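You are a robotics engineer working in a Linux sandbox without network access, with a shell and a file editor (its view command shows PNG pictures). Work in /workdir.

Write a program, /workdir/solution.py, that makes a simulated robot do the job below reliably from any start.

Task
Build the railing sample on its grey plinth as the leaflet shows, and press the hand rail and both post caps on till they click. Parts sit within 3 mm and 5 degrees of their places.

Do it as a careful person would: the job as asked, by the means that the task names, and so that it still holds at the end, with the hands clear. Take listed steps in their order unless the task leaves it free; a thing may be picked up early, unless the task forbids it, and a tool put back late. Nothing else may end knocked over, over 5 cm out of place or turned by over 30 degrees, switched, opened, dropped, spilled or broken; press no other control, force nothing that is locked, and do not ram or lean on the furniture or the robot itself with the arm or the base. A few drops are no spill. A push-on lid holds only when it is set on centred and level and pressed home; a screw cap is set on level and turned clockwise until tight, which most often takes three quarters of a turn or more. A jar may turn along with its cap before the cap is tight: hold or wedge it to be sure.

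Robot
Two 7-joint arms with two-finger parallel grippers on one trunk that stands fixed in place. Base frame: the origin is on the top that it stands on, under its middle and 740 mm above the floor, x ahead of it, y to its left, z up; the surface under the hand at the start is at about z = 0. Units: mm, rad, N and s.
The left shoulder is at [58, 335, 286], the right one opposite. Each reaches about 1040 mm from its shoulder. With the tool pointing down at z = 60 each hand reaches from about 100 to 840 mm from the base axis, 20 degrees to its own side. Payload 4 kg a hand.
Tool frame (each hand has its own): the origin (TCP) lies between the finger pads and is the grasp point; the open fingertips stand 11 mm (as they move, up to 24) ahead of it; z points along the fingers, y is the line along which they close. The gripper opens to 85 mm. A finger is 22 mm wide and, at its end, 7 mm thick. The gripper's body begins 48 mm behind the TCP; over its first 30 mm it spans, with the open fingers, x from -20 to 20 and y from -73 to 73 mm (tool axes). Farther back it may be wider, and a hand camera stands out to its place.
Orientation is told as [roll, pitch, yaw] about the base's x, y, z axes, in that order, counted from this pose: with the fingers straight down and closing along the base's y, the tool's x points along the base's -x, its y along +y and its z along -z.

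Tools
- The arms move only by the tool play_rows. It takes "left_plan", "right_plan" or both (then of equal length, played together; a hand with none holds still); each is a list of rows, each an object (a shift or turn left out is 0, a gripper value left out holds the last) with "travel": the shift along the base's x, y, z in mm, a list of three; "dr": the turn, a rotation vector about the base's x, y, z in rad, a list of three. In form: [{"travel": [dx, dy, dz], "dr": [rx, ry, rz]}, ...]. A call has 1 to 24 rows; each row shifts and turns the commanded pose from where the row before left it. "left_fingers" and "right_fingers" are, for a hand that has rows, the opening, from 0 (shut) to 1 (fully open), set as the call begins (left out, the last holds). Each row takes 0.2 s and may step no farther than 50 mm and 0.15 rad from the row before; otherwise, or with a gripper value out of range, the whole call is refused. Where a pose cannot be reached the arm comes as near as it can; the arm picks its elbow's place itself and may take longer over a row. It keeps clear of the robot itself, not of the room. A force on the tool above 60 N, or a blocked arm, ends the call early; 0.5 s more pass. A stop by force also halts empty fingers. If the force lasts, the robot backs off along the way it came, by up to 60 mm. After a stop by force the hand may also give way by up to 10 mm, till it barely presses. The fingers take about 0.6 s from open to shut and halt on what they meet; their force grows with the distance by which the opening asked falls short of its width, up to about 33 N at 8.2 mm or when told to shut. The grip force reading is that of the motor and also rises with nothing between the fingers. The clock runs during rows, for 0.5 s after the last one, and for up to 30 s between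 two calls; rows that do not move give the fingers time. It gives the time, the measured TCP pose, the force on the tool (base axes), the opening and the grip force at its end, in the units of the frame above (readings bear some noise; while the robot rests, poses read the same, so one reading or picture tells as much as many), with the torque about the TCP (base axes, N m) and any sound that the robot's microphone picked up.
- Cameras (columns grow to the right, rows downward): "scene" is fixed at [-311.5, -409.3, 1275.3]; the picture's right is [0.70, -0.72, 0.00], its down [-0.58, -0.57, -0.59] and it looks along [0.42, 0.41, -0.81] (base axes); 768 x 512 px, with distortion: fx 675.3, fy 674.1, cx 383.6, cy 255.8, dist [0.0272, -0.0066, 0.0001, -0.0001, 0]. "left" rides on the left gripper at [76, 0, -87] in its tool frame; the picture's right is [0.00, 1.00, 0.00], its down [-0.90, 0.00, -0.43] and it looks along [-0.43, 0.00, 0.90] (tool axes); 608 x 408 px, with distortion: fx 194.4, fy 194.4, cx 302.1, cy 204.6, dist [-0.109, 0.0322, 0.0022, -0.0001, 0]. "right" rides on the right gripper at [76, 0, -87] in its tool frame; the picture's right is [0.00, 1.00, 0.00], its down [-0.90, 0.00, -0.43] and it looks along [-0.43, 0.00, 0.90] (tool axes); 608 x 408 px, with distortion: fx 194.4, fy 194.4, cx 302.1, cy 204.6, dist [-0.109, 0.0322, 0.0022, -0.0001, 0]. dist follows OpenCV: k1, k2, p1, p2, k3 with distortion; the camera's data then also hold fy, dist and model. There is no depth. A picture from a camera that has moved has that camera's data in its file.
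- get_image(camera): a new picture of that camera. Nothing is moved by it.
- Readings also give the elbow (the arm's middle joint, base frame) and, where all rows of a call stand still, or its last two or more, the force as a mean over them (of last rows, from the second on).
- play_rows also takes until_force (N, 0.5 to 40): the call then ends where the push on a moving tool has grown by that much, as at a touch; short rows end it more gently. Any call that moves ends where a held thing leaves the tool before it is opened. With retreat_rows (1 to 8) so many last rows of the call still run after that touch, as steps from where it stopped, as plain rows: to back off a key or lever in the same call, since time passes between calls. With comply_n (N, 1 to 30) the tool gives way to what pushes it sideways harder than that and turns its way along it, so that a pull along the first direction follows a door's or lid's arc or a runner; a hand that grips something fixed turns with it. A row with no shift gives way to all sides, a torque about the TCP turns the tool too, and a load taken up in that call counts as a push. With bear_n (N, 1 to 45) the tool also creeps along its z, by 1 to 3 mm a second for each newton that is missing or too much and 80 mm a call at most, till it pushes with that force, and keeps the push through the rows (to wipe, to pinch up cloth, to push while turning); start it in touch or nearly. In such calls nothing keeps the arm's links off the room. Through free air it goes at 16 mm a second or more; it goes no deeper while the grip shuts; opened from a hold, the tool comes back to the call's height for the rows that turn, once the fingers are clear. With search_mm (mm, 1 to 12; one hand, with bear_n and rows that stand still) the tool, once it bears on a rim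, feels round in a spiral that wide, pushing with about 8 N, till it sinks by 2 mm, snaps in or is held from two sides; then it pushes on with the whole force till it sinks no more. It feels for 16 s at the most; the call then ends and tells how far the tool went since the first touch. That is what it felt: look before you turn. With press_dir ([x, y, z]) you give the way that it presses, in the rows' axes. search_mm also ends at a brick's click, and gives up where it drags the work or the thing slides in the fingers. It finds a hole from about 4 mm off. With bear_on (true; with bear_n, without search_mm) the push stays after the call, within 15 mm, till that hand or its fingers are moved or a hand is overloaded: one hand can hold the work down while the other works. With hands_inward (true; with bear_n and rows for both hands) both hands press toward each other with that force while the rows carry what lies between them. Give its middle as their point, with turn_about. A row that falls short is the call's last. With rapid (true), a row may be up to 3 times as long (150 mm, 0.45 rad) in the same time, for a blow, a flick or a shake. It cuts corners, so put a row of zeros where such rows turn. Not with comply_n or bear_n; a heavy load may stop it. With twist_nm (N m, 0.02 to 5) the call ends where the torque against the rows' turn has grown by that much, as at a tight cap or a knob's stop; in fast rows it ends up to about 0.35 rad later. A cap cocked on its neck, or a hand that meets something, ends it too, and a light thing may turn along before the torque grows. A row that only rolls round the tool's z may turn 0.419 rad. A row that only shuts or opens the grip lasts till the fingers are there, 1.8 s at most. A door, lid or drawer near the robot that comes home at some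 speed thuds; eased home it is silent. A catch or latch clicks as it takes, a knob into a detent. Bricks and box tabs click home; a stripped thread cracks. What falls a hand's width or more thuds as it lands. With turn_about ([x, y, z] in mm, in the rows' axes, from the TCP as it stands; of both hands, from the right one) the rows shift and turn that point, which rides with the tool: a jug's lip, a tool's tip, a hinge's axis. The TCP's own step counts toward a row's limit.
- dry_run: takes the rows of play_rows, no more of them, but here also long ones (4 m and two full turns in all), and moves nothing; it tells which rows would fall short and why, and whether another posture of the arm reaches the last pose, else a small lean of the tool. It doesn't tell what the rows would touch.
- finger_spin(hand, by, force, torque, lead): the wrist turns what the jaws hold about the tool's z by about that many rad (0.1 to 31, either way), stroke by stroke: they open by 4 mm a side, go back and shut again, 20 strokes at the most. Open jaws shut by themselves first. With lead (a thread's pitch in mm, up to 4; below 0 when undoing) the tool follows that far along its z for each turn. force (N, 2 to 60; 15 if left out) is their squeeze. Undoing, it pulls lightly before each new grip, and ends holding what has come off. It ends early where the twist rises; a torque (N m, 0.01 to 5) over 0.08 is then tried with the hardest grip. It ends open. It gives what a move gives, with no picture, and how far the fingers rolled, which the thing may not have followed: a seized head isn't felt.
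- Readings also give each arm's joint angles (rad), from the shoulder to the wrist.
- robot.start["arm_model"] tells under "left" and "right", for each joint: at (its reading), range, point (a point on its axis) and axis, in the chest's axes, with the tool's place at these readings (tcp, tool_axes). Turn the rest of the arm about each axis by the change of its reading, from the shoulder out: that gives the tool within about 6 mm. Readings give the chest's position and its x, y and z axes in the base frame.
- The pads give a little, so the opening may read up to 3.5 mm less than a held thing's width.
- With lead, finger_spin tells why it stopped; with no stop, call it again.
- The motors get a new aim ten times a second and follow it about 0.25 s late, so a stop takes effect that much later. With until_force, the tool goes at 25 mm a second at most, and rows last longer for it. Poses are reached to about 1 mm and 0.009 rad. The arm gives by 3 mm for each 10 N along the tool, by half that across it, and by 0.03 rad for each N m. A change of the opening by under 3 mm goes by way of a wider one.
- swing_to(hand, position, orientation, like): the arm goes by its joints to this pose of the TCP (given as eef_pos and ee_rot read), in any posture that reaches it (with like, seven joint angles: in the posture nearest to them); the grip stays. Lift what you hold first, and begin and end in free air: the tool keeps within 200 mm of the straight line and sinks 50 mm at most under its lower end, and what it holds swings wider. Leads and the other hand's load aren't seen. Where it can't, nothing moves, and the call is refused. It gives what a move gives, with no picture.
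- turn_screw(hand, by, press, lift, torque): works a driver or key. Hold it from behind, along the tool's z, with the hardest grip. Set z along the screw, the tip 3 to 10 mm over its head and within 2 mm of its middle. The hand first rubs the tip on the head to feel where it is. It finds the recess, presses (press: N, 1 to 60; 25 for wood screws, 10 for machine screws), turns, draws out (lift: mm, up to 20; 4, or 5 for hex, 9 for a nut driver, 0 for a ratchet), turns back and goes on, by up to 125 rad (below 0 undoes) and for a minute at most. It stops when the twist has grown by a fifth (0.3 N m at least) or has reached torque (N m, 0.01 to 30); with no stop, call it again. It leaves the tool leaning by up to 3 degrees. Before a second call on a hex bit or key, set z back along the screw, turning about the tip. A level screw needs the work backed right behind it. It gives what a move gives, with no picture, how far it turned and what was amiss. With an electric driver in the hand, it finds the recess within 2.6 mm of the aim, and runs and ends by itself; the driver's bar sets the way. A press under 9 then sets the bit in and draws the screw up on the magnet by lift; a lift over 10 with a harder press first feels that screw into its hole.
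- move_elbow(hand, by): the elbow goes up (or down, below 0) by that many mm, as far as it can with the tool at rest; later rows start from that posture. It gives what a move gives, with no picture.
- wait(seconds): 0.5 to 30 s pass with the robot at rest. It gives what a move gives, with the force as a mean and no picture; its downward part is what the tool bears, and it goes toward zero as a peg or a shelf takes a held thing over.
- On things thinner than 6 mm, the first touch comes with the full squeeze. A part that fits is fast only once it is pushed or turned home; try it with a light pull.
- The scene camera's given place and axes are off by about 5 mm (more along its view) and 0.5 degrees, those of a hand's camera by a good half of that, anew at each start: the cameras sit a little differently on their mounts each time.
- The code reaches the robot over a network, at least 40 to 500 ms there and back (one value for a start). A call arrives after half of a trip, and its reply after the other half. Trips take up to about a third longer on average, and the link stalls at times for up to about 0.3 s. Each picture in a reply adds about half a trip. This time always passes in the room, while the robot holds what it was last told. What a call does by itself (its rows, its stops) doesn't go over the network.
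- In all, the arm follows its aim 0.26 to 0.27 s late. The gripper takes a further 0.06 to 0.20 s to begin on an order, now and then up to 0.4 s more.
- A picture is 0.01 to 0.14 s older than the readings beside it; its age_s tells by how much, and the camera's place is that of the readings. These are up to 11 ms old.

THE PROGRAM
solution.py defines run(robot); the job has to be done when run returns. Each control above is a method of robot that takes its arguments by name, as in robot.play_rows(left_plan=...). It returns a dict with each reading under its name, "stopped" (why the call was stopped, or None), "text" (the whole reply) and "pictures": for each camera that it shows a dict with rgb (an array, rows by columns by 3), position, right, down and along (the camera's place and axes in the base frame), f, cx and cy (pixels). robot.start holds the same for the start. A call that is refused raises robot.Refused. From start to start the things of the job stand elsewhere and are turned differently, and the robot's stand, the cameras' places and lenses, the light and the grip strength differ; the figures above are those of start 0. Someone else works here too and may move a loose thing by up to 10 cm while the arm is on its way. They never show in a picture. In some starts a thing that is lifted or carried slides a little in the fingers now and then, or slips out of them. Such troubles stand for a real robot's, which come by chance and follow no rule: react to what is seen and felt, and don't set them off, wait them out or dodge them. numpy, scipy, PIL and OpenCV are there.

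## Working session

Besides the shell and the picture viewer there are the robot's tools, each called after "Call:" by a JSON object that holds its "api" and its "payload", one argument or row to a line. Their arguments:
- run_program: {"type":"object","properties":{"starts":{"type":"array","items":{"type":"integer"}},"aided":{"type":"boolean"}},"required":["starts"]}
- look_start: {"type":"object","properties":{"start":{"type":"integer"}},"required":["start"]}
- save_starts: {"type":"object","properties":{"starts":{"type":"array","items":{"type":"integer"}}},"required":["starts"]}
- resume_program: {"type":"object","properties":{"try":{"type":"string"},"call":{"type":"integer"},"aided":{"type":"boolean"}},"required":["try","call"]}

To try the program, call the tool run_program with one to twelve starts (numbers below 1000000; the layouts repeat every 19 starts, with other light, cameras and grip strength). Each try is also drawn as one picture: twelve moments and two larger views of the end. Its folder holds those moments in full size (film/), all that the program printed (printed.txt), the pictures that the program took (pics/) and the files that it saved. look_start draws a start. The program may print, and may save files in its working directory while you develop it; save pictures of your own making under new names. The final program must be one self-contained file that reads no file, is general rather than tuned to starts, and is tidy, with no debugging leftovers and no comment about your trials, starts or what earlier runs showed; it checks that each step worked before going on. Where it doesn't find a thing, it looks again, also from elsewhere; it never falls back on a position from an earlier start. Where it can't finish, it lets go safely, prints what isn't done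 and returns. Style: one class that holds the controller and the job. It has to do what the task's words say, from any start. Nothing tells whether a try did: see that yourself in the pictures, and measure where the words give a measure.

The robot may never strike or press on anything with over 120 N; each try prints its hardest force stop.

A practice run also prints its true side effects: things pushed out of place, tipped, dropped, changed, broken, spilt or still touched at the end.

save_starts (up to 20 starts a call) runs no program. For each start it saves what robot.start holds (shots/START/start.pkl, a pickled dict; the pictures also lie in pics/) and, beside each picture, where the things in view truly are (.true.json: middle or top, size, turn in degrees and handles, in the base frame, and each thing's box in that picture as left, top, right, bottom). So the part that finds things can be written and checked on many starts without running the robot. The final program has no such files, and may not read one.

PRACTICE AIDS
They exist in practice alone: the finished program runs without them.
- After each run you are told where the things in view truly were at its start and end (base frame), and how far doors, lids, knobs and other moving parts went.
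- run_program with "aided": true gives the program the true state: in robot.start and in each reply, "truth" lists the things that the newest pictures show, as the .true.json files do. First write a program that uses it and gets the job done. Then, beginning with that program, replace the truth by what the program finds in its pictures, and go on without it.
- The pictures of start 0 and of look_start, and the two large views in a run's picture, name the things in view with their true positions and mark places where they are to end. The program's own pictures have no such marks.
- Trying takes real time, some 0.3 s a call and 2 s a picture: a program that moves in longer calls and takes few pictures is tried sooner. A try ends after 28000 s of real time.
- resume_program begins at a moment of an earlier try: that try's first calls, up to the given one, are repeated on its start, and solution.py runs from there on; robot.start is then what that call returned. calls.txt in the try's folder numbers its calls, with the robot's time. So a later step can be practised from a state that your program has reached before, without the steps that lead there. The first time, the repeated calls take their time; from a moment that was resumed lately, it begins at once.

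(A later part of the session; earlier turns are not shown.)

```bash
cd /workdir && cat src/a_head.py src/b_shapes.py
```

```text
"""Build the railing sample on its plinth, in the order of the leaflet.

Every part is described by a small edge model.  The hand cameras find the parts by fitting these
models to their pictures; the arms then set them on with guarded, force-checked moves.
Lengths are in mm, angles in rad, forces in N, and poses are 4 x 4 matrices in the base frame.
"""
import collections
import contextlib
import functools
import heapq
import itertools
import math
from types import SimpleNamespace

import cv2
import numpy as np
from scipy import ndimage
from scipy.spatial.transform import Rotation

UP = np.array([0.0, 0.0, 1.0])
DOWN_AXES = np.diag([-1.0, 1.0, -1.0])
CORNERS = np.array(list(itertools.product((-1, 1), repeat=3)))
NO_BOXES = np.zeros((0, 15))
HANDS = ("left", "right")
OPEN = 85.0
CELL = 2.5  # the grid on which the table is searched
MARGIN = 15.0  # the gap that a moving hand keeps to everything else

# The kit's measures: heights over the table for the plinth, over its own foot for a sleeve.
PLINTH_TOP, POST_FOOT, PIN_TOP, STUB_TOP = 28.0, 32.0, 38.0, 125.5
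LOWER_SHELF, UPPER_SHELF, SLEEVE_TOP, RACK_FLOOR = 20.0, 136.0, 190.0, 8.0
POST_X, PIN_X, HOLE_PITCH, RACK_PITCH = 150.0, 55.0, 30.8, 36.0

# How far a pose may be off in a fit: three deviations of shift and three of turn.
ON_TABLE = np.array([20, 20, 0.01, 1e-4, 1e-4, 0.3])
LEANING = np.array([20, 20, 10, 0.2, 0.2, 0.3])


class Trouble(Exception):
    """A step did not go as it should."""


# ---------------------------------------------------------------------------- poses

def unit(v):
    return v / (np.linalg.norm(v, axis=-1, keepdims=True) + 1e-12)


def turn(rotvec):
    return cv2.Rodrigues(np.asarray(rotvec, float))[0]


def turn_between(a, b):
    """The rotation vector, in the outer frame, that turns pose a to pose b."""
    return Rotation.from_matrix(b[:3, :3] @ a[:3, :3].T).as_rotvec()


def pose(place=(0, 0, 0), axes=None, yaw=0.0):
    out = np.eye(4)
    out[:3, :3] = turn(UP * yaw) if axes is None else axes
    out[:3, 3] = place
    return out


def inverse(p):
    return np.linalg.inv(p)


def apply(p, points):
    return np.asarray(points, float) @ p[:3, :3].T + p[:3, 3]


def nudged(p, shift=(0, 0, 0), rotvec=(0, 0, 0)):
    """The pose shifted, and turned about its own origin, along the outer frame's axes."""
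    return pose(p[:3, 3] + shift, turn(rotvec) @ p[:3, :3])


def raised(p, by):
    return nudged(p, UP * by)


def distance(a, b):
    return math.dist(a[:3, 3], b[:3, 3])


def yaw_of(p):
    return math.atan2(p[1, 0], p[0, 0])


def wrap(angle, period=2 * math.pi):
    return (angle + period / 2) % period - period / 2


# ---------------------------------------------------------------------------- models of the parts

def loft(levels, at=(0, 0), sides=4, hole=False, rings=None, upright=True):
    """Edges of an upright solid, or hole, given by its levels (z, half length, half width).

    An edge is (start, end, normal of one face, normal of the other, whether the surface is smooth there).
    """
    angles = (np.arange(sides) + 0.5) * 2 * math.pi / sides
    corners = np.c_[np.cos(angles), np.sin(angles)] * (math.sqrt(2) if sides == 4 else 1)
    loops = [np.c_[corners * (hx, hy) + at, np.full(sides, z)] for z, hx, hy in levels]
    walls = [unit(np.cross(np.roll(a, -1, 0) - a, b - a)) * (-1 if hole else 1) for a, b in zip(loops, loops[1:])]
    faces = [np.tile(-UP, (sides, 1))] + walls + [np.tile(UP, (sides, 1))]
    edges = [(loops[k][i], loops[k][(i + 1) % sides], faces[k][i], faces[k + 1][i], False)
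             for k in (range(len(loops)) if rings is None else rings) for i in range(sides)]
    if upright and not hole:
        edges += [(loops[k][i], loops[k + 1][i], wall[i - 1], wall[i], sides > 4)
                  for k, wall in enumerate(walls) for i in range(sides)]
    return edges


def slab(z0, z1, hx, hy=None, at=(0, 0)):
    """A box as a row of middle, half sizes and axes."""
    return [at[0], at[1], (z0 + z1) / 2, hx, hx if hy is None else hy, (z1 - z0) / 2, 1, 0, 0, 0, 1, 0, 0, 0, 1]


def placed(boxes, at):
    boxes = np.asarray(boxes, float)
    return np.c_[apply(at, boxes[:, :3]), boxes[:, 3:6], (at[:3, :3] @ boxes[:, 6:].reshape(-1, 3, 3)).reshape(-1, 9)]


def grown(boxes, by):
    return boxes + np.r_[0, 0, 0, by, by, by, np.zeros(9)]


def block(z0, z1, hx, hy=None, **more):
    hy = hx if hy is None else hy
    return loft([(z0, hx, hy), (z1, hx, hy)], **more)


def bore(z0, z1, radius, x=0.0, rings=(1,)):
    return block(z0, z1, radius, at=(x, 0), sides=12, hole=True, rings=rings)


def tube_walls(height, outer, inner):
    mid, half = (outer + inner) / 2, (outer - inner) / 2
    return [slab(0, height, *sizes, at=at) for s in (-1, 1)
            for sizes, at in (((half, outer), (s * mid, 0)), ((outer, half), (0, s * mid)))]


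def make_shape(edges, boxes, spacing, turns):
    """Points along the edges, the boxes that fill the part, and how many turns about z leave it alike."""
    points, tangents, normals, smooth, lengths = [], [], [], [], []
    for a, b, n1, n2, is_smooth in edges:
        length = np.linalg.norm(b - a)
        count = max(1, round(length / spacing))
        trim = min(1.0, length / 4)
        for s in trim + (np.arange(count) + 0.5) / count * (length - 2 * trim):
            points.append(a + (b - a) * s / length)
            tangents.append((b - a) / length)
            normals.append((n1, n2))
            smooth.append(is_smooth)
            lengths.append(length / count)
    boxes = np.array(boxes, float)
    inner = np.vstack([box[:3] + CORNERS / 2 * box[3:6] @ box[6:].reshape(3, 3).T for box in boxes])
    return SimpleNamespace(points=np.array(points), tangents=np.array(tangents), normals=np.array(normals),
                           smooth=np.array(smooth), lengths=np.array(lengths), boxes=boxes, inner=inner, turns=turns)


def plinth_shape():
    edges, boxes = block(0, PLINTH_TOP, 199.4, 49.4), [slab(0, PLINTH_TOP, 199.4, 49.4)]
    for side in (-1, 1):
        post, pin = (side * POST_X, 0), (side * PIN_X, 0)
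        edges += loft([(POST_FOOT, 17.3, 17.3), (119.4, 17.3, 17.3), (STUB_TOP, 13.6, 13.6)], at=post)
        edges += block(PLINTH_TOP, POST_FOOT, 20.8, at=post, upright=False)
        edges += loft([(PLINTH_TOP, 3.5, 3.5), (PIN_TOP - 2, 3.5, 3.5), (PIN_TOP, 1.9, 1.9)], at=pin, sides=12)
        boxes += [slab(PLINTH_TOP, 119.4, 17.3, at=post), slab(119.4, STUB_TOP, 13.6, at=post),
                  slab(PLINTH_TOP, PIN_TOP, 2.4, at=pin)]
    return make_shape(edges, boxes, 6, 2)


def sleeve_shape():
    edges = block(0, SLEEVE_TOP, 21.9) + block(0, SLEEVE_TOP, 18.15, hole=True, rings=(1,))
    boxes = tube_walls(SLEEVE_TOP, 21.9, 18.15)
    for shelf in (LOWER_SHELF, UPPER_SHELF):
        edges += block(shelf - 4, shelf + 12, 7, 18, at=(29, 0), rings=(0,))
        boxes += [slab(shelf - 4, shelf, 7, 18, at=(29, 0))]
        boxes += [slab(shelf, shelf + 12, 7, 1.2, at=(29, side * 16.8)) for side in (-1, 1)]
    return make_shape(edges, boxes, 5, 1)


def rail_shape(height):
    holes = [edge for k in range(-3, 4) for edge in bore(0, height, 7.7, k * HOLE_PITCH)]
    return make_shape(block(0, height, 127, 14) + holes, [slab(0, height, 127, 14)], 6, 2)


def part_shapes():
    card = pose((0, 0, 135), turn((0, -math.pi / 3, 0)))
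    card_edges = [(apply(card, a), apply(card, b), card[:3, :3] @ n1, card[:3, :3] @ n2, False)
                  for a, b, n1, n2, _ in block(-2, 0, 150, 210, rings=(1,), upright=False)]
    return {
        "plinth": plinth_shape(),
        "leaflet": make_shape(card_edges, placed([slab(-160, 0, 150, 210)], card), 12, 1),
        "rack": make_shape(block(0, 30, 128.2, 25.6), [slab(0, 30, 128.2, 25.6)], 6, 2),
        "sleeve": sleeve_shape(),
        "bottom rail": rail_shape(27),
        "top rail": rail_shape(18),
        "hand rail": make_shape(block(14, 21.2, 126, 21) + block(0, 14, 112, 17.5, rings=(0,)),
                                [slab(14, 21.2, 126, 21), slab(0, 14, 112, 17.5)], 6, 2),
        "light": make_shape(block(0, 12, 17.2, rings=(0,)) + block(12, 34, 21.8) + block(34, 41, 12.3),
                            [slab(0, 12, 17.2), slab(12, 34, 21.8), slab(34, 41, 12.3)], 4, 4),
        "cap": make_shape(loft([(0, 26.9, 26.9), (13.5, 26.9, 26.9), (25.5, 4.2, 4.2)]),
                          [slab(0, 13.5, 26.9), slab(13.5, 19.5, 15), slab(19.5, 25.5, 4.2)], 4, 4),
        "skirt": make_shape(block(0, 18, 27.9) + block(0, 18, 22.9, hole=True), tube_walls(18, 27.9, 22.9), 4, 4),
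        "block": make_shape(block(0, 24, 11) + bore(0, 24, 4.3, rings=(0, 1)), [slab(0, 24, 11)], 3, 4),
        "baluster": make_shape(loft([(0, 4.8, 4.8), (3, 6.9, 6.9), (123, 6.9, 6.9), (126, 4.8, 4.8)], sides=16),
                               [slab(0, 124, 6.4, 2.6), slab(0, 124, 2.6, 6.4), slab(0, 126, 4.8)], 6, 12),
    }


SHAPES = part_shapes()


def finger_reach(opening):
    """How far the fingertips stand ahead of the TCP."""
    return math.sqrt(57.5 ** 2 - (opening / 2 - 5.5) ** 2) - 33


def finger_boxes(opening):
    """The fingers and their links in the tool's frame."""
    tip, gap = finger_reach(opening), opening / 2
    boxes = [slab(-95, -46, 20, 62 + 11 * opening / 85)]
    for back, front, thick, wide in ((14, 0, 8, 11), (28, 14, 11, 11), (38, 28, 17, 13), (tip + 46, 38, 31, 19)):
        boxes += [slab(tip - back, tip - front, wide, thick / 2, at=(0, s * (gap + thick / 2))) for s in (-1, 1)]
    return np.array(boxes)


# How many there are of each, and its colour in a picture in which the table reads 100, 100, 100.
KIT = {"plinth": (1, (133, 112, 117)), "leaflet": (1, (195, 166, 176)), "hand rail": (1, (83, 52, 43)),
       "bottom rail": (1, (164, 140, 147)), "top rail": (1, (101, 88, 93)), "rack": (1, (140, 101, 77)),
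       "sleeve": (2, (150, 126, 126)), "light": (2, (123, 100, 89)), "skirt": (2, (172, 150, 160)),
       "cap": (2, (228, 195, 206)), "block": (2, (196, 170, 182)), "baluster": (7, (45, 38, 38))}


def new_thing(kind, at, doubt=ON_TABLE):
    return SimpleNamespace(kind=kind, shape=SHAPES[kind], pose=at, doubt=doubt, doubt_axes=np.eye(3), built=False)


def changed(thing, **changes):
    return SimpleNamespace(**{**vars(thing), **changes})


def boxes_of(things):
    return np.vstack([NO_BOXES] + [placed(thing.shape.boxes, thing.pose) for thing in things])


def joined(things):
    """One thing made of all these, in the frame of the first."""
    frames = [inverse(things[0].pose) @ thing.pose for thing in things]
    parts = [(apply(frame, shape.points), shape.tangents @ frame[:3, :3].T, shape.normals @ frame[:3, :3].T,
              shape.smooth, shape.lengths, placed(shape.boxes, frame), apply(frame, shape.inner))
             for frame, shape in zip(frames, (thing.shape for thing in things))]
    names = ("points", "tangents", "normals", "smooth", "lengths", "boxes", "inner")
    return changed(things[0], shape=SimpleNamespace(**dict(zip(names, map(np.concatenate, zip(*parts))))))


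def corners_of(boxes):
    return boxes[:, None, :3] + CORNERS * boxes[:, None, 3:6] @ boxes[:, 6:].reshape(-1, 3, 3).transpose(0, 2, 1)


def heights_of(boxes):
    """The lowest and the highest point of the boxes."""
    heights = corners_of(boxes)[..., 2]
    return heights.min(), heights.max()


@functools.cache
def symmetries(kind):
    """The changes of a part's frame that leave the part as it is."""
    shape = SHAPES[kind]
    turns = [pose(yaw=k * 2 * math.pi / shape.turns) for k in range(shape.turns)]
    flip = pose(UP * heights_of(shape.boxes)[1], DOWN_AXES)
    return turns + [flip @ each for each in turns if kind in ("skirt", "block", "baluster")]


def resting(kind, axes):
    """The part turned like this, with its lowest point on the table and its middle over the origin."""
    points = SHAPES[kind].points @ axes.T
    return pose(np.r_[-(points.min(0) + points.max(0))[:2] / 2, -points[:, 2].min()], axes)


@functools.cache
def fallen_poses(kind):
    """The other ways than upright in which a part can rest on a flat top."""
    quarter = math.pi / 2
    tilts = {"sleeve": [(quarter, 0), (-quarter, 0), (0, quarter), (0, -quarter)], "baluster": [(0, quarter)],
             "block": [(0, quarter)], "skirt": [(0, quarter)], "light": [(0, quarter), (0, math.pi)],
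             "cap": [(0, quarter), (0, math.pi - 0.49), (0, math.pi)], "bottom rail": [(quarter, 0)],
             "top rail": [(quarter, 0)], "hand rail": [(math.pi, 0)]}
    return [resting(kind, turn((*tilt, 0))) for tilt in tilts.get(kind, [])]


@functools.cache
def leaning_poses(kind):
    """The ways in which a part can lean on something, in steps that move its ends by about a finger's width."""
    step = min(0.35, 32 / np.ptp(SHAPES[kind].points, axis=0).max())
    last = {"sleeve": 2.2, "light": math.pi, "cap": math.pi}.get(kind, 0.7 if "rail" in kind else math.pi / 2)
    axes = [(0, 1, 0), (0, -1, 0), (1, 0, 0), (-1, 0, 0)][:4 if kind == "sleeve" else kind in HOLDS]
    return [resting(kind, turn(np.multiply(axis, tilt))) for axis in axes for tilt in np.arange(step, last, step)]


# How each part is held: the width between the fingers, and how low on the part the fingertips may reach.
HOLDS = {"skirt": (56, 4), "block": (22, 8), "sleeve": (44, 156), "bottom rail": (28, 6), "baluster": (14, 93),
         "top rail": (28, 3), "hand rail": (42, 5), "light": (44, 16), "cap": (54, 2.5)}

# The leaflet's steps: the part, what it is set on, its seats there (x, z, yaw), and the heights over
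# a seat at which it has to find its way into, onto or between something.
STEPS = [("skirt", "plinth", [(-POST_X, PLINTH_TOP, 0), (POST_X, PLINTH_TOP, 0)], (98, 4)),
         ("block", "plinth", [(-PIN_X, PLINTH_TOP, 0), (PIN_X, PLINTH_TOP, 0)], (10,)),
         ("sleeve", "plinth", [(-POST_X, POST_FOOT, 0), (POST_X, POST_FOOT, math.pi)], (94, 14)),
         ("bottom rail", "plinth", [(0, POST_FOOT + LOWER_SHELF, 0)], (12,)),
         ("baluster", "bottom rail", [(k * HOLE_PITCH, 5, 0) for k in range(-3, 4)], (22,)),
         ("top rail", "plinth", [(0, POST_FOOT + UPPER_SHELF, 0)], (54, 15)),
         ("hand rail", "top rail", [(0, 8, 0)], (32, 10)),
         ("light", "sleeve", [(0, SLEEVE_TOP - 12, 0)], (12,)),
         ("cap", "light", [(0, 34, 0)], (7,))]
SNAPPING = ("hand rail", "cap")


def grasp_pose(kind, pitch, offset):
    """The tool's pose in the part's frame, pitched about the line on which the fingers close."""
    width, lowest = HOLDS[kind]
    axes = turn((0, pitch, 0)) @ DOWN_AXES
    tip = np.array([offset + 6 * axes[0, 2], 0, lowest + 11 * abs(math.sin(pitch))])
    return pose(tip - finger_reach(width - 2) * axes[:, 2], axes)


@functools.cache
def grasps_of(kind, upright):
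    """The ways to hold a part, as (cost, grasp); a positive pitch raises the camera's side."""
    styles = [(pitch, 0) for pitch in (0, 0.2, 0.4, 0.6, 0.8)]
    if kind == "skirt":
        styles += [(0.5, 16), (0.6, 12), (0.7, 7)]
    if "rail" in kind:
        styles += [(pitch, offset) for pitch in (0, 0.3) for offset in (-50, -25, 25, 50)]
    elif not upright:
        styles = [(pitch, max(0, 6 * math.sin(pitch) + 11 * abs(math.cos(pitch)) + 2.6 - HOLDS[kind][0] / 2))
                  for pitch in np.arange(0.4, 2.8, 0.195)]
    styles = {(pitch * (6 - side) + abs(offset) / 20, side * pitch, side * offset)
              for pitch, offset in styles for side in (1, -1)}
    return [(cost, pose(yaw=quarter * math.pi / 2) @ grasp_pose(kind, pitch, offset))
            for cost, pitch, offset in sorted(styles) for quarter in range(0, 4, 2 if "rail" in kind else 1)]


def headroom(kind):
    """The gap under a carried part: more than it can slide in the fingers."""
    return max(22, heights_of(SHAPES[kind].boxes)[1] - HOLDS[kind][1] + 3)


def final_seat(kind, host, offset, entries):
    """A part's place, with its ways in as (height, yaw): the bottom rail turns in under the upper brackets."""
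    ways = [[(entries[0] + headroom(kind), 0)]]
    if kind == "bottom rail":
        ways = [[(195, yaw), (24, yaw), (24, 0)] for yaw in (0.4, -0.4)]
    return SimpleNamespace(host=host, offset=offset, pose=host.pose @ offset, entries=entries, ways=ways)


def spare_seat(kind, at):
    """A place on the table for the time being."""
    return SimpleNamespace(host=None, pose=at, ways=[[(headroom(kind), 0)]])


def middle_of(thing):
    return apply(thing.pose, UP * heights_of(thing.shape.boxes)[1] / 2)


def over_seat(seat, height, yaw=0.0):
    return nudged(seat.pose, UP * height, UP * yaw)


def poses_between(poses, step):
    """Poses along the straight lines that join these."""
    out = [poses[0]]
    for a, b in zip(poses, poses[1:]):
        shift, spin = b[:3, 3] - a[:3, 3], turn_between(a, b)
        count = int(max(np.linalg.norm(shift), 150 * np.linalg.norm(spin)) / step) + 1
        out += [nudged(a, shift * k / count, spin * k / count) for k in range(1, count + 1)]
    return out
```

```bash
cd /workdir && cat src/c_vision.py
```

```text
# ---------------------------------------------------------------------------- fitting models to pictures

def project(view, points):
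    """Pixels of base-frame points, the points in the camera's frame, and which are in the picture."""
    local = (points - view.camera[:3, 3]) @ view.camera[:3, :3]
    flat = local[..., :2] / np.maximum(local[..., 2:], 1.0)
    x, y = flat[..., 0], flat[..., 1]
    r2 = np.minimum(x * x + y * y, 9.0)
    k1, k2, p1, p2, k3 = view.dist
    gain = 1 + r2 * (k1 + r2 * (k2 + r2 * k3))
    bent = np.stack([x * gain + 2 * p1 * x * y + p2 * (r2 + 2 * x * x),
                     y * gain + 2 * p2 * x * y + p1 * (r2 + 2 * y * y)], -1)
    pixels = bent * view.focal + view.centre
    size = np.array(view.image.shape[1::-1])
    inside = (local[..., 2] > 20) & (pixels > 4).all(-1) & (pixels < size - 5).all(-1)
    return pixels, local, inside


def look_up(image, pixels):
    """Interpolated picture values at an array of pixels."""
    shape = pixels.shape[:-1]
    count = int(np.prod(shape))
    grid = np.zeros((count // 1024 + 1, 1024, 2), np.float32)
    grid.reshape(-1, 2)[:count] = pixels.reshape(-1, 2)
    values = cv2.remap(image, grid, None, cv2.INTER_LINEAR, borderMode=cv2.BORDER_REPLICATE)
    return values.reshape((-1,) + image.shape[2:])[:count].reshape(shape + image.shape[2:])


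def hidden(eye, points, boxes):
    """Which points lie behind one of the boxes as seen from the eye."""
    rays = points - eye
    lengths = np.linalg.norm(rays, axis=1)
    rays = rays / lengths[:, None]
    middle = unit(rays.mean(0))
    to_box = boxes[:, :3] - eye
    distance = np.linalg.norm(to_box, axis=1)
    radius = np.linalg.norm(boxes[:, 3:6], axis=1)
    spread = math.acos(min(1.0, (rays @ middle).min())) + np.arcsin(np.minimum(radius / distance, 1))
    near = (np.arccos(np.clip(unit(to_box) @ middle, -1, 1)) < spread) | (distance < radius)
    boxes = boxes[near & (distance - radius < lengths.max())]
    axes = boxes[:, 6:].reshape(-1, 3, 3)
    origin = np.einsum("bi,bij->bj", eye - boxes[:, :3], axes)[:, None]
    rate = 1 / (rays @ axes + 1e-9)
    half = np.maximum(boxes[:, None, 3:6] - 0.15, 0.01) * np.abs(rate)
    enter = (-origin * rate - half).max(-1)
    leave = (-origin * rate + half).min(-1)
    return ((enter < leave) & (leave > 0) & (enter < lengths - 0.8)).any(0)


def visible_edges(view, thing, boxes):
    """The model's edge points that the view should show, with their normals in the picture."""
    shape, axes, eye = thing.shape, thing.pose[:3, :3], view.camera[:3, 3]
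    to_eye = unit(apply(inverse(thing.pose), eye) - shape.points)
    facing = np.einsum("nfk,nk->nf", shape.normals, to_eye)
    outline = facing[:, 0] * facing[:, 1] < 0
    keep = np.flatnonzero(outline | (~shape.smooth & (facing.min(1) > 0)))
    points = apply(thing.pose, shape.points[keep])
    pixels, local, seen = project(view, points)
    if seen.any():
        seen[seen] = ~hidden(eye, points[seen], np.vstack([boxes, view.own_boxes]))
    keep, points, pixels, local = keep[seen], points[seen], pixels[seen], local[seen]
    slopes = np.stack([project(view, points + 0.1 * step)[0] - pixels for step in np.eye(3)], -1) * 10
    along = np.einsum("nij,nj->ni", slopes, shape.tangents[keep] @ axes.T)
    normals = unit(along[:, ::-1] * [1, -1])
    length = np.linalg.norm(along, axis=1) * shape.lengths[keep]
    return SimpleNamespace(index=keep, points=points, pixels=pixels, normals=normals, outline=outline[keep],
                           gradient=np.einsum("ni,nij->nj", normals, slopes),
                           weight=np.minimum(length / 4, 1.0), range=local[:, 2])


def match_edges(view, edges, reach):
    """For each edge point the offset along its normal to the picture's edge, and that edge's strength."""
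    steps = np.arange(-reach - 1.5, reach + 1.6, 0.5)
    line = edges.pixels[:, None] + edges.normals[:, None] * steps[:, None]
    side = edges.normals[:, None, ::-1] * [1.3, -1.3]
    profile = sum(look_up(view.image, line + k * side) for k in (-1, 0, 1)) / 3
    redness = 450 * (profile[..., :1] - profile[..., 1:2]) / (profile.sum(-1, keepdims=True) + 60)  # blind to shadows
    profile = np.concatenate([profile, redness], -1)
    change = np.linalg.norm(profile[:, 3:] - profile[:, :-3], axis=-1) / 1.5
    places = (steps[3:] + steps[:-3]) / 2
    inner = change[:, 1:-1]
    peak = (inner >= change[:, :-2]) & (inner > change[:, 2:])
    merit = peak * np.sqrt(inner) * np.exp(-0.5 * (places[1:-1] / (0.7 * reach)) ** 2)
    best, rows = merit.argmax(1) + 1, np.arange(len(change))
    before, top, after = (change[rows, best + k] for k in (-1, 0, 1))
    fine = 0.25 * (before - after) / np.minimum(before - 2 * top + after, -1e-6)
    return places[best] + np.clip(fine, -0.5, 0.5), top * peak[rows, best - 1]


def edge_weights(edges, offset, strength, reach):
    """Trust in each match: low for faint edges, far ones, and ones that crowd another model edge."""
    across, along = (np.abs(way @ edges.pixels.T - (way * edges.pixels).sum(1, keepdims=True))
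                     for way in (edges.normals, edges.normals[:, ::-1] * [1, -1]))
    rival = (across > 0.7) & (across < 3) & (along < 3) & (np.abs(edges.normals @ edges.normals.T) > 0.9)
    return (edges.weight * np.clip((strength - 1.5) / 8, 0, 1) * np.where(rival.any(1), 0.3, 1.0)
            / (1 + (offset / (0.3 * reach)) ** 2) ** 2)


def refine(things, views, others=(), reaches=(6, 4, 2.5, 2), mounts=None):
    """Fit the things' poses to the views.

    thing.doubt holds the prior's deviations: three of shift and three of turn, along thing.doubt_axes.
    Each view may be a little off.  With mounts, the cameras' seats on the hands are fitted too.
    """
    size = 6 * (len(things) + len(views) + len(HANDS))
    prior = np.zeros((size, size))
    for i, thing in enumerate(things):
        axes = np.kron(np.eye(2), thing.doubt_axes)
        prior[6 * i:6 * i + 6, 6 * i:6 * i + 6] = axes @ np.diag(np.power(thing.doubt, -2.0)) @ axes.T
    seat = np.array([2.5, 2.5, 5, 0.005, 0.005, 0.005]) * (1 if mounts else 1e-3)
    rest = np.r_[np.tile(np.repeat((0.3, 0.001), 3), len(views)), np.tile(seat, len(HANDS))]
    prior[6 * len(things):, 6 * len(things):] = np.diag(rest ** -2.0)
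    total, earlier = np.zeros((2, size))
    if mounts:
        earlier[-12:] = np.ravel([(mounts[hand][:3, 3], turn_between(np.eye(4), mounts[hand])) for hand in HANDS])
    first = [view.camera for view in views]
    for reach in reaches:
        boxes = boxes_of([*things, *others])
        normal, pull = prior.copy(), -prior @ (total + earlier)
        for j, view in enumerate(views):
            for i, thing in enumerate(things):
                edges = visible_edges(view, thing, boxes)
                if len(edges.points) < 4:
                    continue
                span = max(2.0, reach * min(1.0, 200 / edges.range.mean()))
                offset, strength = match_edges(view, edges, span)
                weight = edge_weights(edges, offset, strength, span) * 2
                grad, axes = edges.gradient, view.camera[:3, :3]
                by_camera = -np.c_[grad @ axes, np.cross(edges.points - view.camera[:3, 3], grad) @ axes]
                rows = np.c_[grad, np.cross(edges.points - thing.pose[:3, 3], grad), by_camera, by_camera]
                slots = [i, len(things) + j, len(things) + len(views) + (view.hand == "right")]
                at = (6 * np.array(slots)[:, None] + np.arange(6)).ravel()
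                normal[np.ix_(at, at)] += rows.T @ (rows * weight[:, None])
                pull[at] += rows.T @ (weight * offset)
        step = np.linalg.solve(normal, pull)
        total += step
        for thing, move in zip(things, step.reshape(-1, 6)):
            thing.pose = nudged(thing.pose, move[:3], move[3:])
        shifts = [pose(move[:3], turn(move[3:])) for move in total.reshape(-1, 6)[len(things):]]
        seats = dict(zip(HANDS, shifts[len(views):]))
        for view, camera, shift in zip(views, first, shifts):
            view.camera = camera @ seats.get(view.hand, np.eye(4)) @ shift
    for view, camera in zip(views, first):
        view.camera = camera @ seats.get(view.hand, np.eye(4))
    for hand in mounts or ():
        mounts[hand] = mounts[hand] @ seats[hand]
```

```bash
cd /workdir && cat src/d_find.py src/e_arm.py
```

```text
# ---------------------------------------------------------------------------- finding things on the table

def camera_pose(picture):
    left, _, right = np.linalg.svd(np.c_[picture["right"], picture["down"], picture["along"]])
    return pose(picture["position"], left @ right)


def table_colour(rgb):
    """The table is the greenest thing in any picture of the work."""
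    colours = cv2.blur(rgb, (5, 5))[::3, ::3].reshape(-1, 3).astype(float)
    greenness = colours[:, 1] / (colours[:, 0] + 0.3 * colours[:, 2] + 20)
    return np.median(colours[greenness > np.percentile(greenness, 85)], axis=0)


def is_table(colours):
    red, green, blue = np.moveaxis(colours, -1, 0) + 1
    return (green > 38) & (green < 170) & (red / green < 1.2 - green / 1000) & (np.abs(blue / green - 0.96) < 0.17)


def table_limits(views):
    """How far the table goes ahead and to the left, where the walls stand."""
    grid = np.mgrid[0:1500:5, -600:1500:5, 0:1].reshape(3, -1).T.astype(float)
    green = []
    for view in views:
        pixels, local, inside = project(view, grid)
        patches = ndimage.label(ndimage.binary_opening(is_table(cv2.blur(view.image, (3, 3))), np.ones((5, 5))))[0]
        mask = ((np.bincount(patches.ravel()) > 600)[patches] & (patches > 0)).astype(np.float32)
        sharp = np.linalg.norm(local, axis=1) < 4 * view.focal[0]
        green.append(grid[inside & sharp & (look_up(mask, pixels) > 0.5)])
    return np.percentile(np.vstack(green)[:, :2], 99.8, axis=0)


def unblocked(view, solid, flat=()):
    """The pixels that show neither the robot, nor one of the solid things, nor an edge of one of the flat ones."""
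    height, width = view.image.shape[:2]
    pixels = np.mgrid[2.5:height:6, 2.5:width:6][::-1].transpose(1, 2, 0)
    matrix = np.array([[view.focal[0], 0, view.centre[0]], [0, view.focal[1], view.centre[1]], [0, 0, 1]])
    rays = cv2.undistortPoints(pixels.reshape(-1, 1, 2), matrix, view.dist)[:, 0]
    far = apply(view.camera, np.c_[rays, np.ones(len(rays))] * 3000)
    boxes = np.vstack([view.own_boxes, grown(boxes_of(solid), 4)])
    blocked = np.concatenate([hidden(view.camera[:3, 3], part, boxes) for part in np.array_split(far, 8)])
    mask = cv2.resize(1 - blocked.reshape(pixels.shape[:2]).astype(np.float32), (width, height)) > 0.9
    mask, boxes = cv2.erode(mask.astype(np.float32), np.ones((5, 5))), boxes_of(flat)
    for thing in flat:
        for pixel in visible_edges(view, thing, boxes).pixels:
            cv2.circle(mask, np.round(pixel).astype(int).tolist(), 3, 0, -1)
    return mask


def search_area(low, high):
    """A grid over the table: its first corner, and its numbers of rows and columns."""
    return (*low, *(4 * np.ceil((np.subtract(high, low)) / (4 * CELL)).astype(int)))


def uncovered(area, boxes):
    """The grid's cells that lie under none of the boxes."""
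    mask = np.ones(area[2:], np.uint8)
    for corners in corners_of(boxes)[..., :2]:
        cv2.fillConvexPoly(mask, cv2.convexHull(np.round((corners - area[:2]) / CELL).astype(np.int32)[:, ::-1]), 0)
    return mask > 0


def plan_view(view, area, z):
    """The picture as it lies on the level plane at height z, and how sharply it shows each cell."""
    x0, y0, rows, columns = area
    coarse = (np.mgrid[0:rows // 4, 0:columns // 4].transpose(1, 2, 0) * 4 + 1.5) * CELL + (x0, y0)
    points = np.dstack([coarse, np.full(coarse.shape[:2], z)])
    pixels, local, inside = project(view, points)
    distance = np.linalg.norm(local, axis=-1)
    sharpness = (view.focal[0] / distance) ** 2 * np.maximum(view.camera[2, 3] - z, 0) / distance
    weight = inside * np.minimum(sharpness, 1) ** 2
    grid = cv2.resize(pixels.astype(np.float32), (columns, rows))
    weight = cv2.resize(cv2.erode(weight.astype(np.float32), np.ones((2, 2))), (columns, rows))
    image, shown = (cv2.remap(picture, grid, None, cv2.INTER_LINEAR) for picture in (view.image, view.open))
    return image, weight * shown


def plan_maps(views, area, z):
    """What the views agree on at height z: edges (cosine and sine of twice their bearing), bare table, black."""
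    total, weights = np.zeros((4, *area[2:]), np.float32), 1e-4
    for view in views:
        image, weight = plan_view(view, area, z)
        gx, gy = (cv2.Sobel(image, cv2.CV_32F, dx, 1 - dx, scale=1 / (8 * CELL)) for dx in (0, 1))
        xx, yy, xy = (cv2.transform(product, np.ones((1, 3))) for product in (gx * gx, gy * gy, gx * gy))
        scale = 1 / (cv2.dilate(xx + yy, np.ones((3, 3))) + 15)
        total += np.array([(xx - yy) * scale, 2 * xy * scale, is_table(image), image[..., 1] < 50]) * weight
        weights = weights + weight
    return np.array([cv2.GaussianBlur(part / weights, (0, 0), 0.7) for part in total])


def evenly(points, count):
    return points[np.unique(np.linspace(0, len(points) - 1, count).astype(int))]


def template(shape, rest):
    """Points on the edges that show from above with their bearings, points in the body, and points round it."""
    points, tangents, boxes = apply(rest, shape.points), shape.tangents @ rest[:3, :3].T, placed(shape.boxes, rest)
    facing = (shape.normals @ rest[:3, :3].T)[..., 2]
    keep = np.where(shape.smooth, facing[:, 0] * facing[:, 1] < 0, facing.max(1) > 0.3) & (np.abs(tangents[:, 2]) < 0.9)
    keep &= ~hidden(UP * 5000, points, boxes)
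    edges = np.c_[points, np.arctan2(tangents[:, 1], tangents[:, 0]) + math.pi / 2][keep]
    low = points[points[:, 2] < points[:, 2].min() + 25, :2]
    half, middle = np.ptp(low, axis=0) / 2 + 7, (low.max(0) + low.min(0)) / 2
    steps = np.linspace(-0.8, 0.8, 5)
    ring = np.array([point for s in steps for e in (-1, 1) for point in ((s, e), (e, s))]) * half + middle
    return evenly(edges, 60), evenly(apply(rest, shape.inner), 21), np.c_[ring, np.zeros(len(ring))]


def likely_places(kind, rest, maps_at, area, free, yaws, count):
    """The places on the table, with a yaw in the given range, that match the plan maps best, as (score, place)."""
    edges, body, ring = template(SHAPES[kind], rest)
    points = np.vstack([edges[:, :3], body, ring])
    levels = np.where(points[:, 2] < 45, np.round(points[:, 2] / 4.5) * 4.5, np.round(points[:, 2] / 9) * 9)
    radius = np.linalg.norm(points[:, :2], axis=1).max()
    pad = int(radius / CELL) + 2
    maps = {z: np.pad(maps_at(z), ((0, 0), (pad, pad), (pad, pad))) for z in set(levels)}
    x0, y0, rows, columns = area
    factors = np.zeros((len(points), 4))
    factors[len(edges):-len(ring), 2:] = np.array([-1, kind == "baluster"]) / len(body)
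    factors[-len(ring):, 2] = 0.4 / len(ring)
    best, best_yaw = np.zeros((2, rows, columns), np.float32)
    for yaw in np.linspace(*yaws, int((yaws[1] - yaws[0]) * radius / 5) + 2, endpoint=False):
        bearings = 2 * (edges[:, 3] + yaw)
        factors[:len(edges), :2] = np.c_[np.cos(bearings), np.sin(bearings)] / len(edges)
        cells = np.round((points @ turn(UP * yaw).T)[:, :2] / CELL).astype(int) + pad
        score = np.zeros((rows, columns), np.float32)
        for n, channel in zip(*np.nonzero(factors)):
            i, j = cells[n]
            cv2.scaleAdd(maps[levels[n]][channel, i:i + rows, j:j + columns], factors[n, channel], score, score)
        best_yaw[score > best] = yaw
        np.maximum(best, score, best)
    best *= free
    peaks = np.argwhere((best == ndimage.maximum_filter(best, 9)) & (best > 0.1))
    peaks = sorted(peaks, key=lambda cell: -best[tuple(cell)])[:count]
    return [(best[i, j], pose((x0 + i * CELL, y0 + j * CELL, 0), yaw=best_yaw[i, j])) for i, j in peaks]


def evidence(thing, views, others):
    """How well the pictures bear a pose out.

    Gives how much of the part could be seen, the share of its edges that are there (support),
    that less the share through which the table shows (presence), and that less a wrong colour (merit).
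    """
    boxes = boxes_of([thing, *others])
    inner = apply(thing.pose, thing.shape.inner)
    found, seen, colours, trust = 0.0, 1e-6, [np.zeros((1, 3))], [np.full(1, 1e-9)]
    for view in views:
        edges = visible_edges(view, thing, boxes)
        if len(edges.points) < 4:
            continue
        offset, strength = match_edges(view, edges, 3)
        weight = edges.weight * np.where(edges.outline, 1, 0.5) * (view.focal[0] / edges.range).clip(0, 1)
        found += weight @ (np.exp(-(offset / 1.3) ** 2) * np.clip(strength / 6 - 0.3, 0, 1))
        seen += weight.sum()
        pixels, local, shown = project(view, inner)
        if shown.any():
            around = np.vstack([boxes[len(thing.shape.boxes):], view.own_boxes])
            shown[shown] = ~hidden(view.camera[:3, 3], inner[shown], around)
            colours.append(look_up(view.image, pixels[shown]))
            trust.append((view.focal[0] / local[shown, 2]).clip(0, 1) ** 2)
    colours, trust = np.vstack(colours), np.concatenate(trust)
    colour = np.average(colours, axis=0, weights=trust) + 1
    red, green, blue = np.log(colour / KIT[thing.kind][1])
    tint = math.hypot((red - green) / 0.07, (blue - green) / 0.09)
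    off_colour = math.hypot(green / 0.35, 0 if thing.kind == "baluster" else tint)  # glossy black takes any tint
    presence = found / seen - 0.5 * np.average(is_table(colours), weights=trust)
    return SimpleNamespace(seen=seen, support=found / seen, presence=presence,
                           merit=presence - 0.15 * max(off_colour - 1.5, 0))


def landmarks(view, thing, others):
    """Where the view shows a held part's edges, weighted by how well each would show a downward slide."""
    edges = visible_edges(view, thing, boxes_of([thing, *others]))
    if len(edges.points) < 4:
        return None
    offset, strength = match_edges(view, edges, 3)
    weight = edges.weight * np.abs(edges.gradient[:, 2]) * np.clip(strength / 6 - 0.3, 0, 1) / (1 + edges.outline)
    return changed(edges, pixels=edges.pixels + edges.normals * offset[:, None], weight=weight)


def still_there(view, marks):
    """The share of the landmarks that a later view of the same camera shows on the same pixels."""
    offset, strength = match_edges(view, marks, 2.5)
    there = np.exp(-(offset / 1.2) ** 2) * np.clip(strength / 3 - 0.3, 0, 1)
    return marks.weight @ there / (marks.weight.sum() + 0.1)


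def clutter_boxes(views, area, free):
    """Boxes over all that stands on the free cells, as high as no view shows bare table through it."""
    top, standing = np.zeros(area[2:]), free
    for z, above in ((3, 30), (30, 60), (60, 110), (110, 180), (180, 290)):
        plans = [plan_view(view, area, z) for view in views]
        if z == 3:
            standing = standing & np.any([weight > 0.002 for _, weight in plans], axis=0)
        bare = np.any([ndimage.binary_erosion(is_table(image)) & (weight > 0) for image, weight in plans], axis=0)
        standing = ndimage.binary_opening(standing & ~bare, np.ones((5, 5)))
        top[standing] = above
    boxes = []
    for i, j in itertools.product(range(0, area[2], 24), range(0, area[3], 24)):
        cells = np.argwhere(top[i:i + 24, j:j + 24]) + (i, j)
        if len(cells):
            half, middle = (np.ptp(cells, axis=0) + 1) * CELL / 2, (cells.max(0) + cells.min(0)) * CELL / 2 + area[:2]
            boxes.append(slab(0, top[i:i + 24, j:j + 24].max(), *half, at=middle))
    return np.reshape(boxes, (-1, 15))

# ---------------------------------------------------------------------------- the robot's shape and reach

UPPER_ARM, FOREARM, WRIST = 420.8, 314.4, 309.5
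JOINT_SIGNS = {"left": np.array([-1, 1, 1, 1, 1, 1, 1]), "right": np.array([1, 1, -1, 1, -1, 1, -1])}
FLANGE = np.diag([-1.0, -1.0, 1.0])
HAND_BOXES = np.array([slab(-145, -78, 38, 45), slab(-120, -70, 21, 20, at=(79, 0)),
                       slab(-145, -95, 25, 15, at=(55, 0)), slab(-170, -128, 25, 48, at=(62, 0)),
                       slab(-124, -75, 12, 20, at=(-47, 0)),
                       slab(-220, -140, 42, 46), slab(-WRIST - 45, -220, 42, 46)])


def other_hand(hand):
    return HANDS[hand == "left"]


def hand_boxes(opening):
    return np.vstack([HAND_BOXES, finger_boxes(opening)])


def beam(a, b, radius):
    """A box round the line from a to b."""
    along = unit(np.subtract(b, a))
    across = unit(np.cross(along, UP + [0.001, 0, 0]))
    axes = np.c_[across, np.cross(along, across), along]
    return np.r_[np.add(a, b) / 2, radius, radius, np.linalg.norm(np.subtract(b, a)) / 2, axes.ravel()]


def column(x, y, z0, z1, radius):
    """Three boxes that together fill an upright cylinder."""
    return np.vstack([placed([slab(z0, z1, radius * 0.93, radius * 0.54)], pose((x, y, 0), yaw=yaw))
                      for yaw in (0, math.pi / 3, -math.pi / 3)])


MAST = np.vstack([column(0, 0, 0, 100, 50), beam((0, 0, 110), (-165, -10, 745), 22),
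                  slab(90, 125, 95, 26, at=(-18, 0)), slab(740, 950, 110, at=(-120, 0))])


def arm_angles(shoulder, tool):
    """The joint angles for a tool pose with the elbow at its highest, or None where there is no good posture."""
    x, y, z = tool[:3, 3] - WRIST * tool[:3, 2] - shoulder
    span = math.sqrt(x * x + y * y + z * z)
    if not 251 < span < 728 or math.hypot(x, y) < 120:
        return None
    heading = math.atan2(y, x)
    bend = math.acos((span ** 2 - UPPER_ARM ** 2 - FOREARM ** 2) / (2 * UPPER_ARM * FOREARM))
    lift = math.atan2(math.hypot(x, y), z) - math.atan2(FOREARM * math.sin(bend), UPPER_ARM + FOREARM * math.cos(bend))
    m = (turn((0, 0, heading)) @ turn((0, lift + bend, 0))).T @ tool[:3, :3] @ FLANGE
    angles = np.array([heading, lift, 0, bend, math.atan2(m[1, 2], m[0, 2]), math.acos(min(1.0, max(-1.0, m[2, 2]))),
                       math.atan2(m[2, 1], -m[2, 0])])
    fine = abs(heading) < 2.9 and abs(angles[4]) < 2.4 and 0.1 < angles[5] < 1.95 and abs(angles[6]) < 2.9
    return angles if fine else None


def strain(angles):
    """How awkward a posture is: near a straight wrist, a straight elbow or a joint's limit."""
    return float(np.maximum([8 * (0.4 - angles[5]), 4 * (0.7 - angles[3]), 6 * (angles[3] - 2.35),
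                             4 * (angles[5] - 1.75), abs(angles[4]) - 1.2, 2 * (abs(angles[6]) - 2.6)], 0).sum())


def upright_angles(shoulder, heading, radius, height, roll):
    """The joint angles with the fingers straight down at this bearing, distance and height."""
    place = (shoulder[0] + radius * math.cos(heading), shoulder[1] + radius * math.sin(heading), height)
    return arm_angles(shoulder, pose(place, turn(UP * (heading + math.pi - np.clip(roll, -2.8, 2.8))) @ DOWN_AXES))


def arm_frames(shoulder, angles):
    """The elbow, the wrist and the tool's pose at these joint angles."""
    axes, place, stops = np.eye(3), shoulder, []
    for i, angle in enumerate(angles):
        axes = axes @ turn((0, angle, 0) if i % 2 else (0, 0, angle))
        if i % 2:
            place = place + axes[:, 2] * (UPPER_ARM, FOREARM, WRIST)[i // 2]
            stops.append(place)
    return stops[0], stops[1], pose(place, axes @ FLANGE)


def arm_boxes(shoulder, angles):
    """The upper arm and the forearm, with room for the elbow to wander."""
    elbow, wrist, _ = arm_frames(shoulder, angles)
    return np.array([beam(shoulder + 0.2 * (elbow - shoulder), elbow + 0.1 * (elbow - shoulder), 58),
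                     beam(elbow, wrist + 0.12 * (wrist - elbow), 52)])


def arm_and_hand(shoulder, angles):
    return np.vstack([arm_boxes(shoulder, angles), placed(hand_boxes(OPEN), arm_frames(shoulder, angles)[2])])


def clearance(first, second, enough=30.0):
    """The smallest gap between two sets of boxes, below zero where they overlap, at most `enough`."""
    def extent(boxes):
        return np.einsum("nij,nj->ni", np.abs(boxes[:, 6:].reshape(-1, 3, 3)), boxes[:, 3:6])

    if not len(first) or not len(second):
        return enough
    near = (np.abs(first[:, None, :3] - second[:, :3]) < extent(first)[:, None] + extent(second) + enough).all(-1)
    if not near.any():
        return enough
    i, j = np.nonzero(near)
    a, b = first[i], second[j]
    axes_a, axes_b = a[:, 6:].reshape(-1, 3, 3), b[:, 6:].reshape(-1, 3, 3)
    rows_a, rows_b = axes_a.transpose(0, 2, 1), axes_b.transpose(0, 2, 1)
    crossed = np.cross(rows_a[:, :, None], rows_b[:, None]).reshape(-1, 9, 3)
    crossed = np.where(np.linalg.norm(crossed, axis=-1, keepdims=True) > 1e-3, unit(crossed), rows_a[:, :1])
    tests = np.concatenate([rows_a, rows_b, crossed], 1)
    gaps = (np.abs(tests @ (b - a)[:, :3, None]) - np.abs(tests @ axes_a) @ a[:, 3:6, None]
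            - np.abs(tests @ axes_b) @ b[:, 3:6, None])
    return min(enough, float(gaps.max(1).min()))


# ---------------------------------------------------------------------------- carrying a part low

def relief(boxes, corner, size, underside=False):
    """A map in cells of 5 mm: the highest top of the boxes over each cell, or their lowest underside."""
    out = np.full(size, np.inf if underside else 0, np.float32)
    corners = corners_of(boxes)
    levels = corners[..., 2].min(1) if underside else corners[..., 2].max(1)
    for k in np.argsort(-levels if underside else levels):
        hull = cv2.convexHull(np.round((corners[k, :, 1::-1] - corner[::-1]) / 5 * 16).astype(np.int32))
        cv2.fillConvexPoly(out, hull, float(levels[k]), shift=4)
    return out


def low_track(kind, start, goal, spin, load, obstacles, posture):
    """A part's poses from start to goal, as low as they can be, and over bare table where that is not far round.

    load holds the boxes of hand and part in the part's frame; posture gives the joint angles for a part's pose.
    """
    line = (goal - start)[:2, 3]
    steps, turns = max(1, round(np.linalg.norm(line) / 25)), math.ceil(abs(spin) / 0.25)
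    ahead, aside = line / steps, unit(line[::-1] * [1, -1]) * 25
    corner, span, gap = start[:2, 3] - 2000, 72, headroom(kind)
    tops = cv2.dilate(relief(obstacles[corners_of(obstacles)[..., 2].min(1) < 280], corner, (800, 800)),
                      cv2.getStructuringElement(cv2.MORPH_ELLIPSE, (5, 5)))

    @functools.cache
    def undersides(k):
        frames = [pose(axes=turn(UP * spin * share) @ start[:3, :3])
                  for share in np.clip((k + np.array([-0.5, 0, 0.5])) / max(turns, 1), 0, 1)]
        return [relief(np.vstack([placed(boxes, frame) for frame in frames]), np.full(2, -5 * span),
                       (2 * span + 1,) * 2, underside=True) for boxes in (load, grown(SHAPES[kind].boxes, 20))]

    @functools.cache
    def stop(i, j, k):
        place = start[:2, 3] + i * ahead + j * aside
        row, column = np.round((place - corner) / 5).astype(int)
        below = tops[row - span:row + span + 1, column - span:column + span + 1]
        hand, landing = undersides(k)
        at = pose((*place, (below - hand).max() + gap), turn(UP * spin * k / max(turns, 1)) @ start[:3, :3])
        return at, posture(at), 1 + at[2, 3] / 50 + 3 * (below[landing < np.inf].max() > 0)

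    queue, before, end = [(0.0, 0.0, (0, 0, 0), None)], {}, (steps, 0, turns)
    while queue and end not in before:
        _, spent, node, last = heapq.heappop(queue)
        at, angles, risk = stop(*node)
        if node in before or angles is None or (last and np.abs(angles - stop(*last)[1]).max() > 1):
            continue
        before[node] = last
        for move in itertools.product((-1, 0, 1), (-1, 0, 1), (0, 1)):
            i, j, k = onward = tuple(a + b for a, b in zip(node, move))
            if onward not in before and -4 <= i <= steps + 4 and abs(j) <= 8 and k <= turns:
                there, _, next_risk = stop(*onward)
                cost = spent + 25 * math.hypot(*move) * max(risk, next_risk) + abs(there[2, 3] - at[2, 3])
                heapq.heappush(queue, (cost + 32 * math.dist(onward, end), cost, onward, node))
    if end not in before:
        return None
    chain = [end]
    while before[chain[-1]]:
        chain.append(before[chain[-1]])
    track = [stop(*node)[0] for node in reversed(chain)]
    heights = ndimage.maximum_filter1d([at[2, 3] for at in track], 3)
    return [start] + [raised(at, height - at[2, 3]) for at, height in zip(track, heights)] + [goal]
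```

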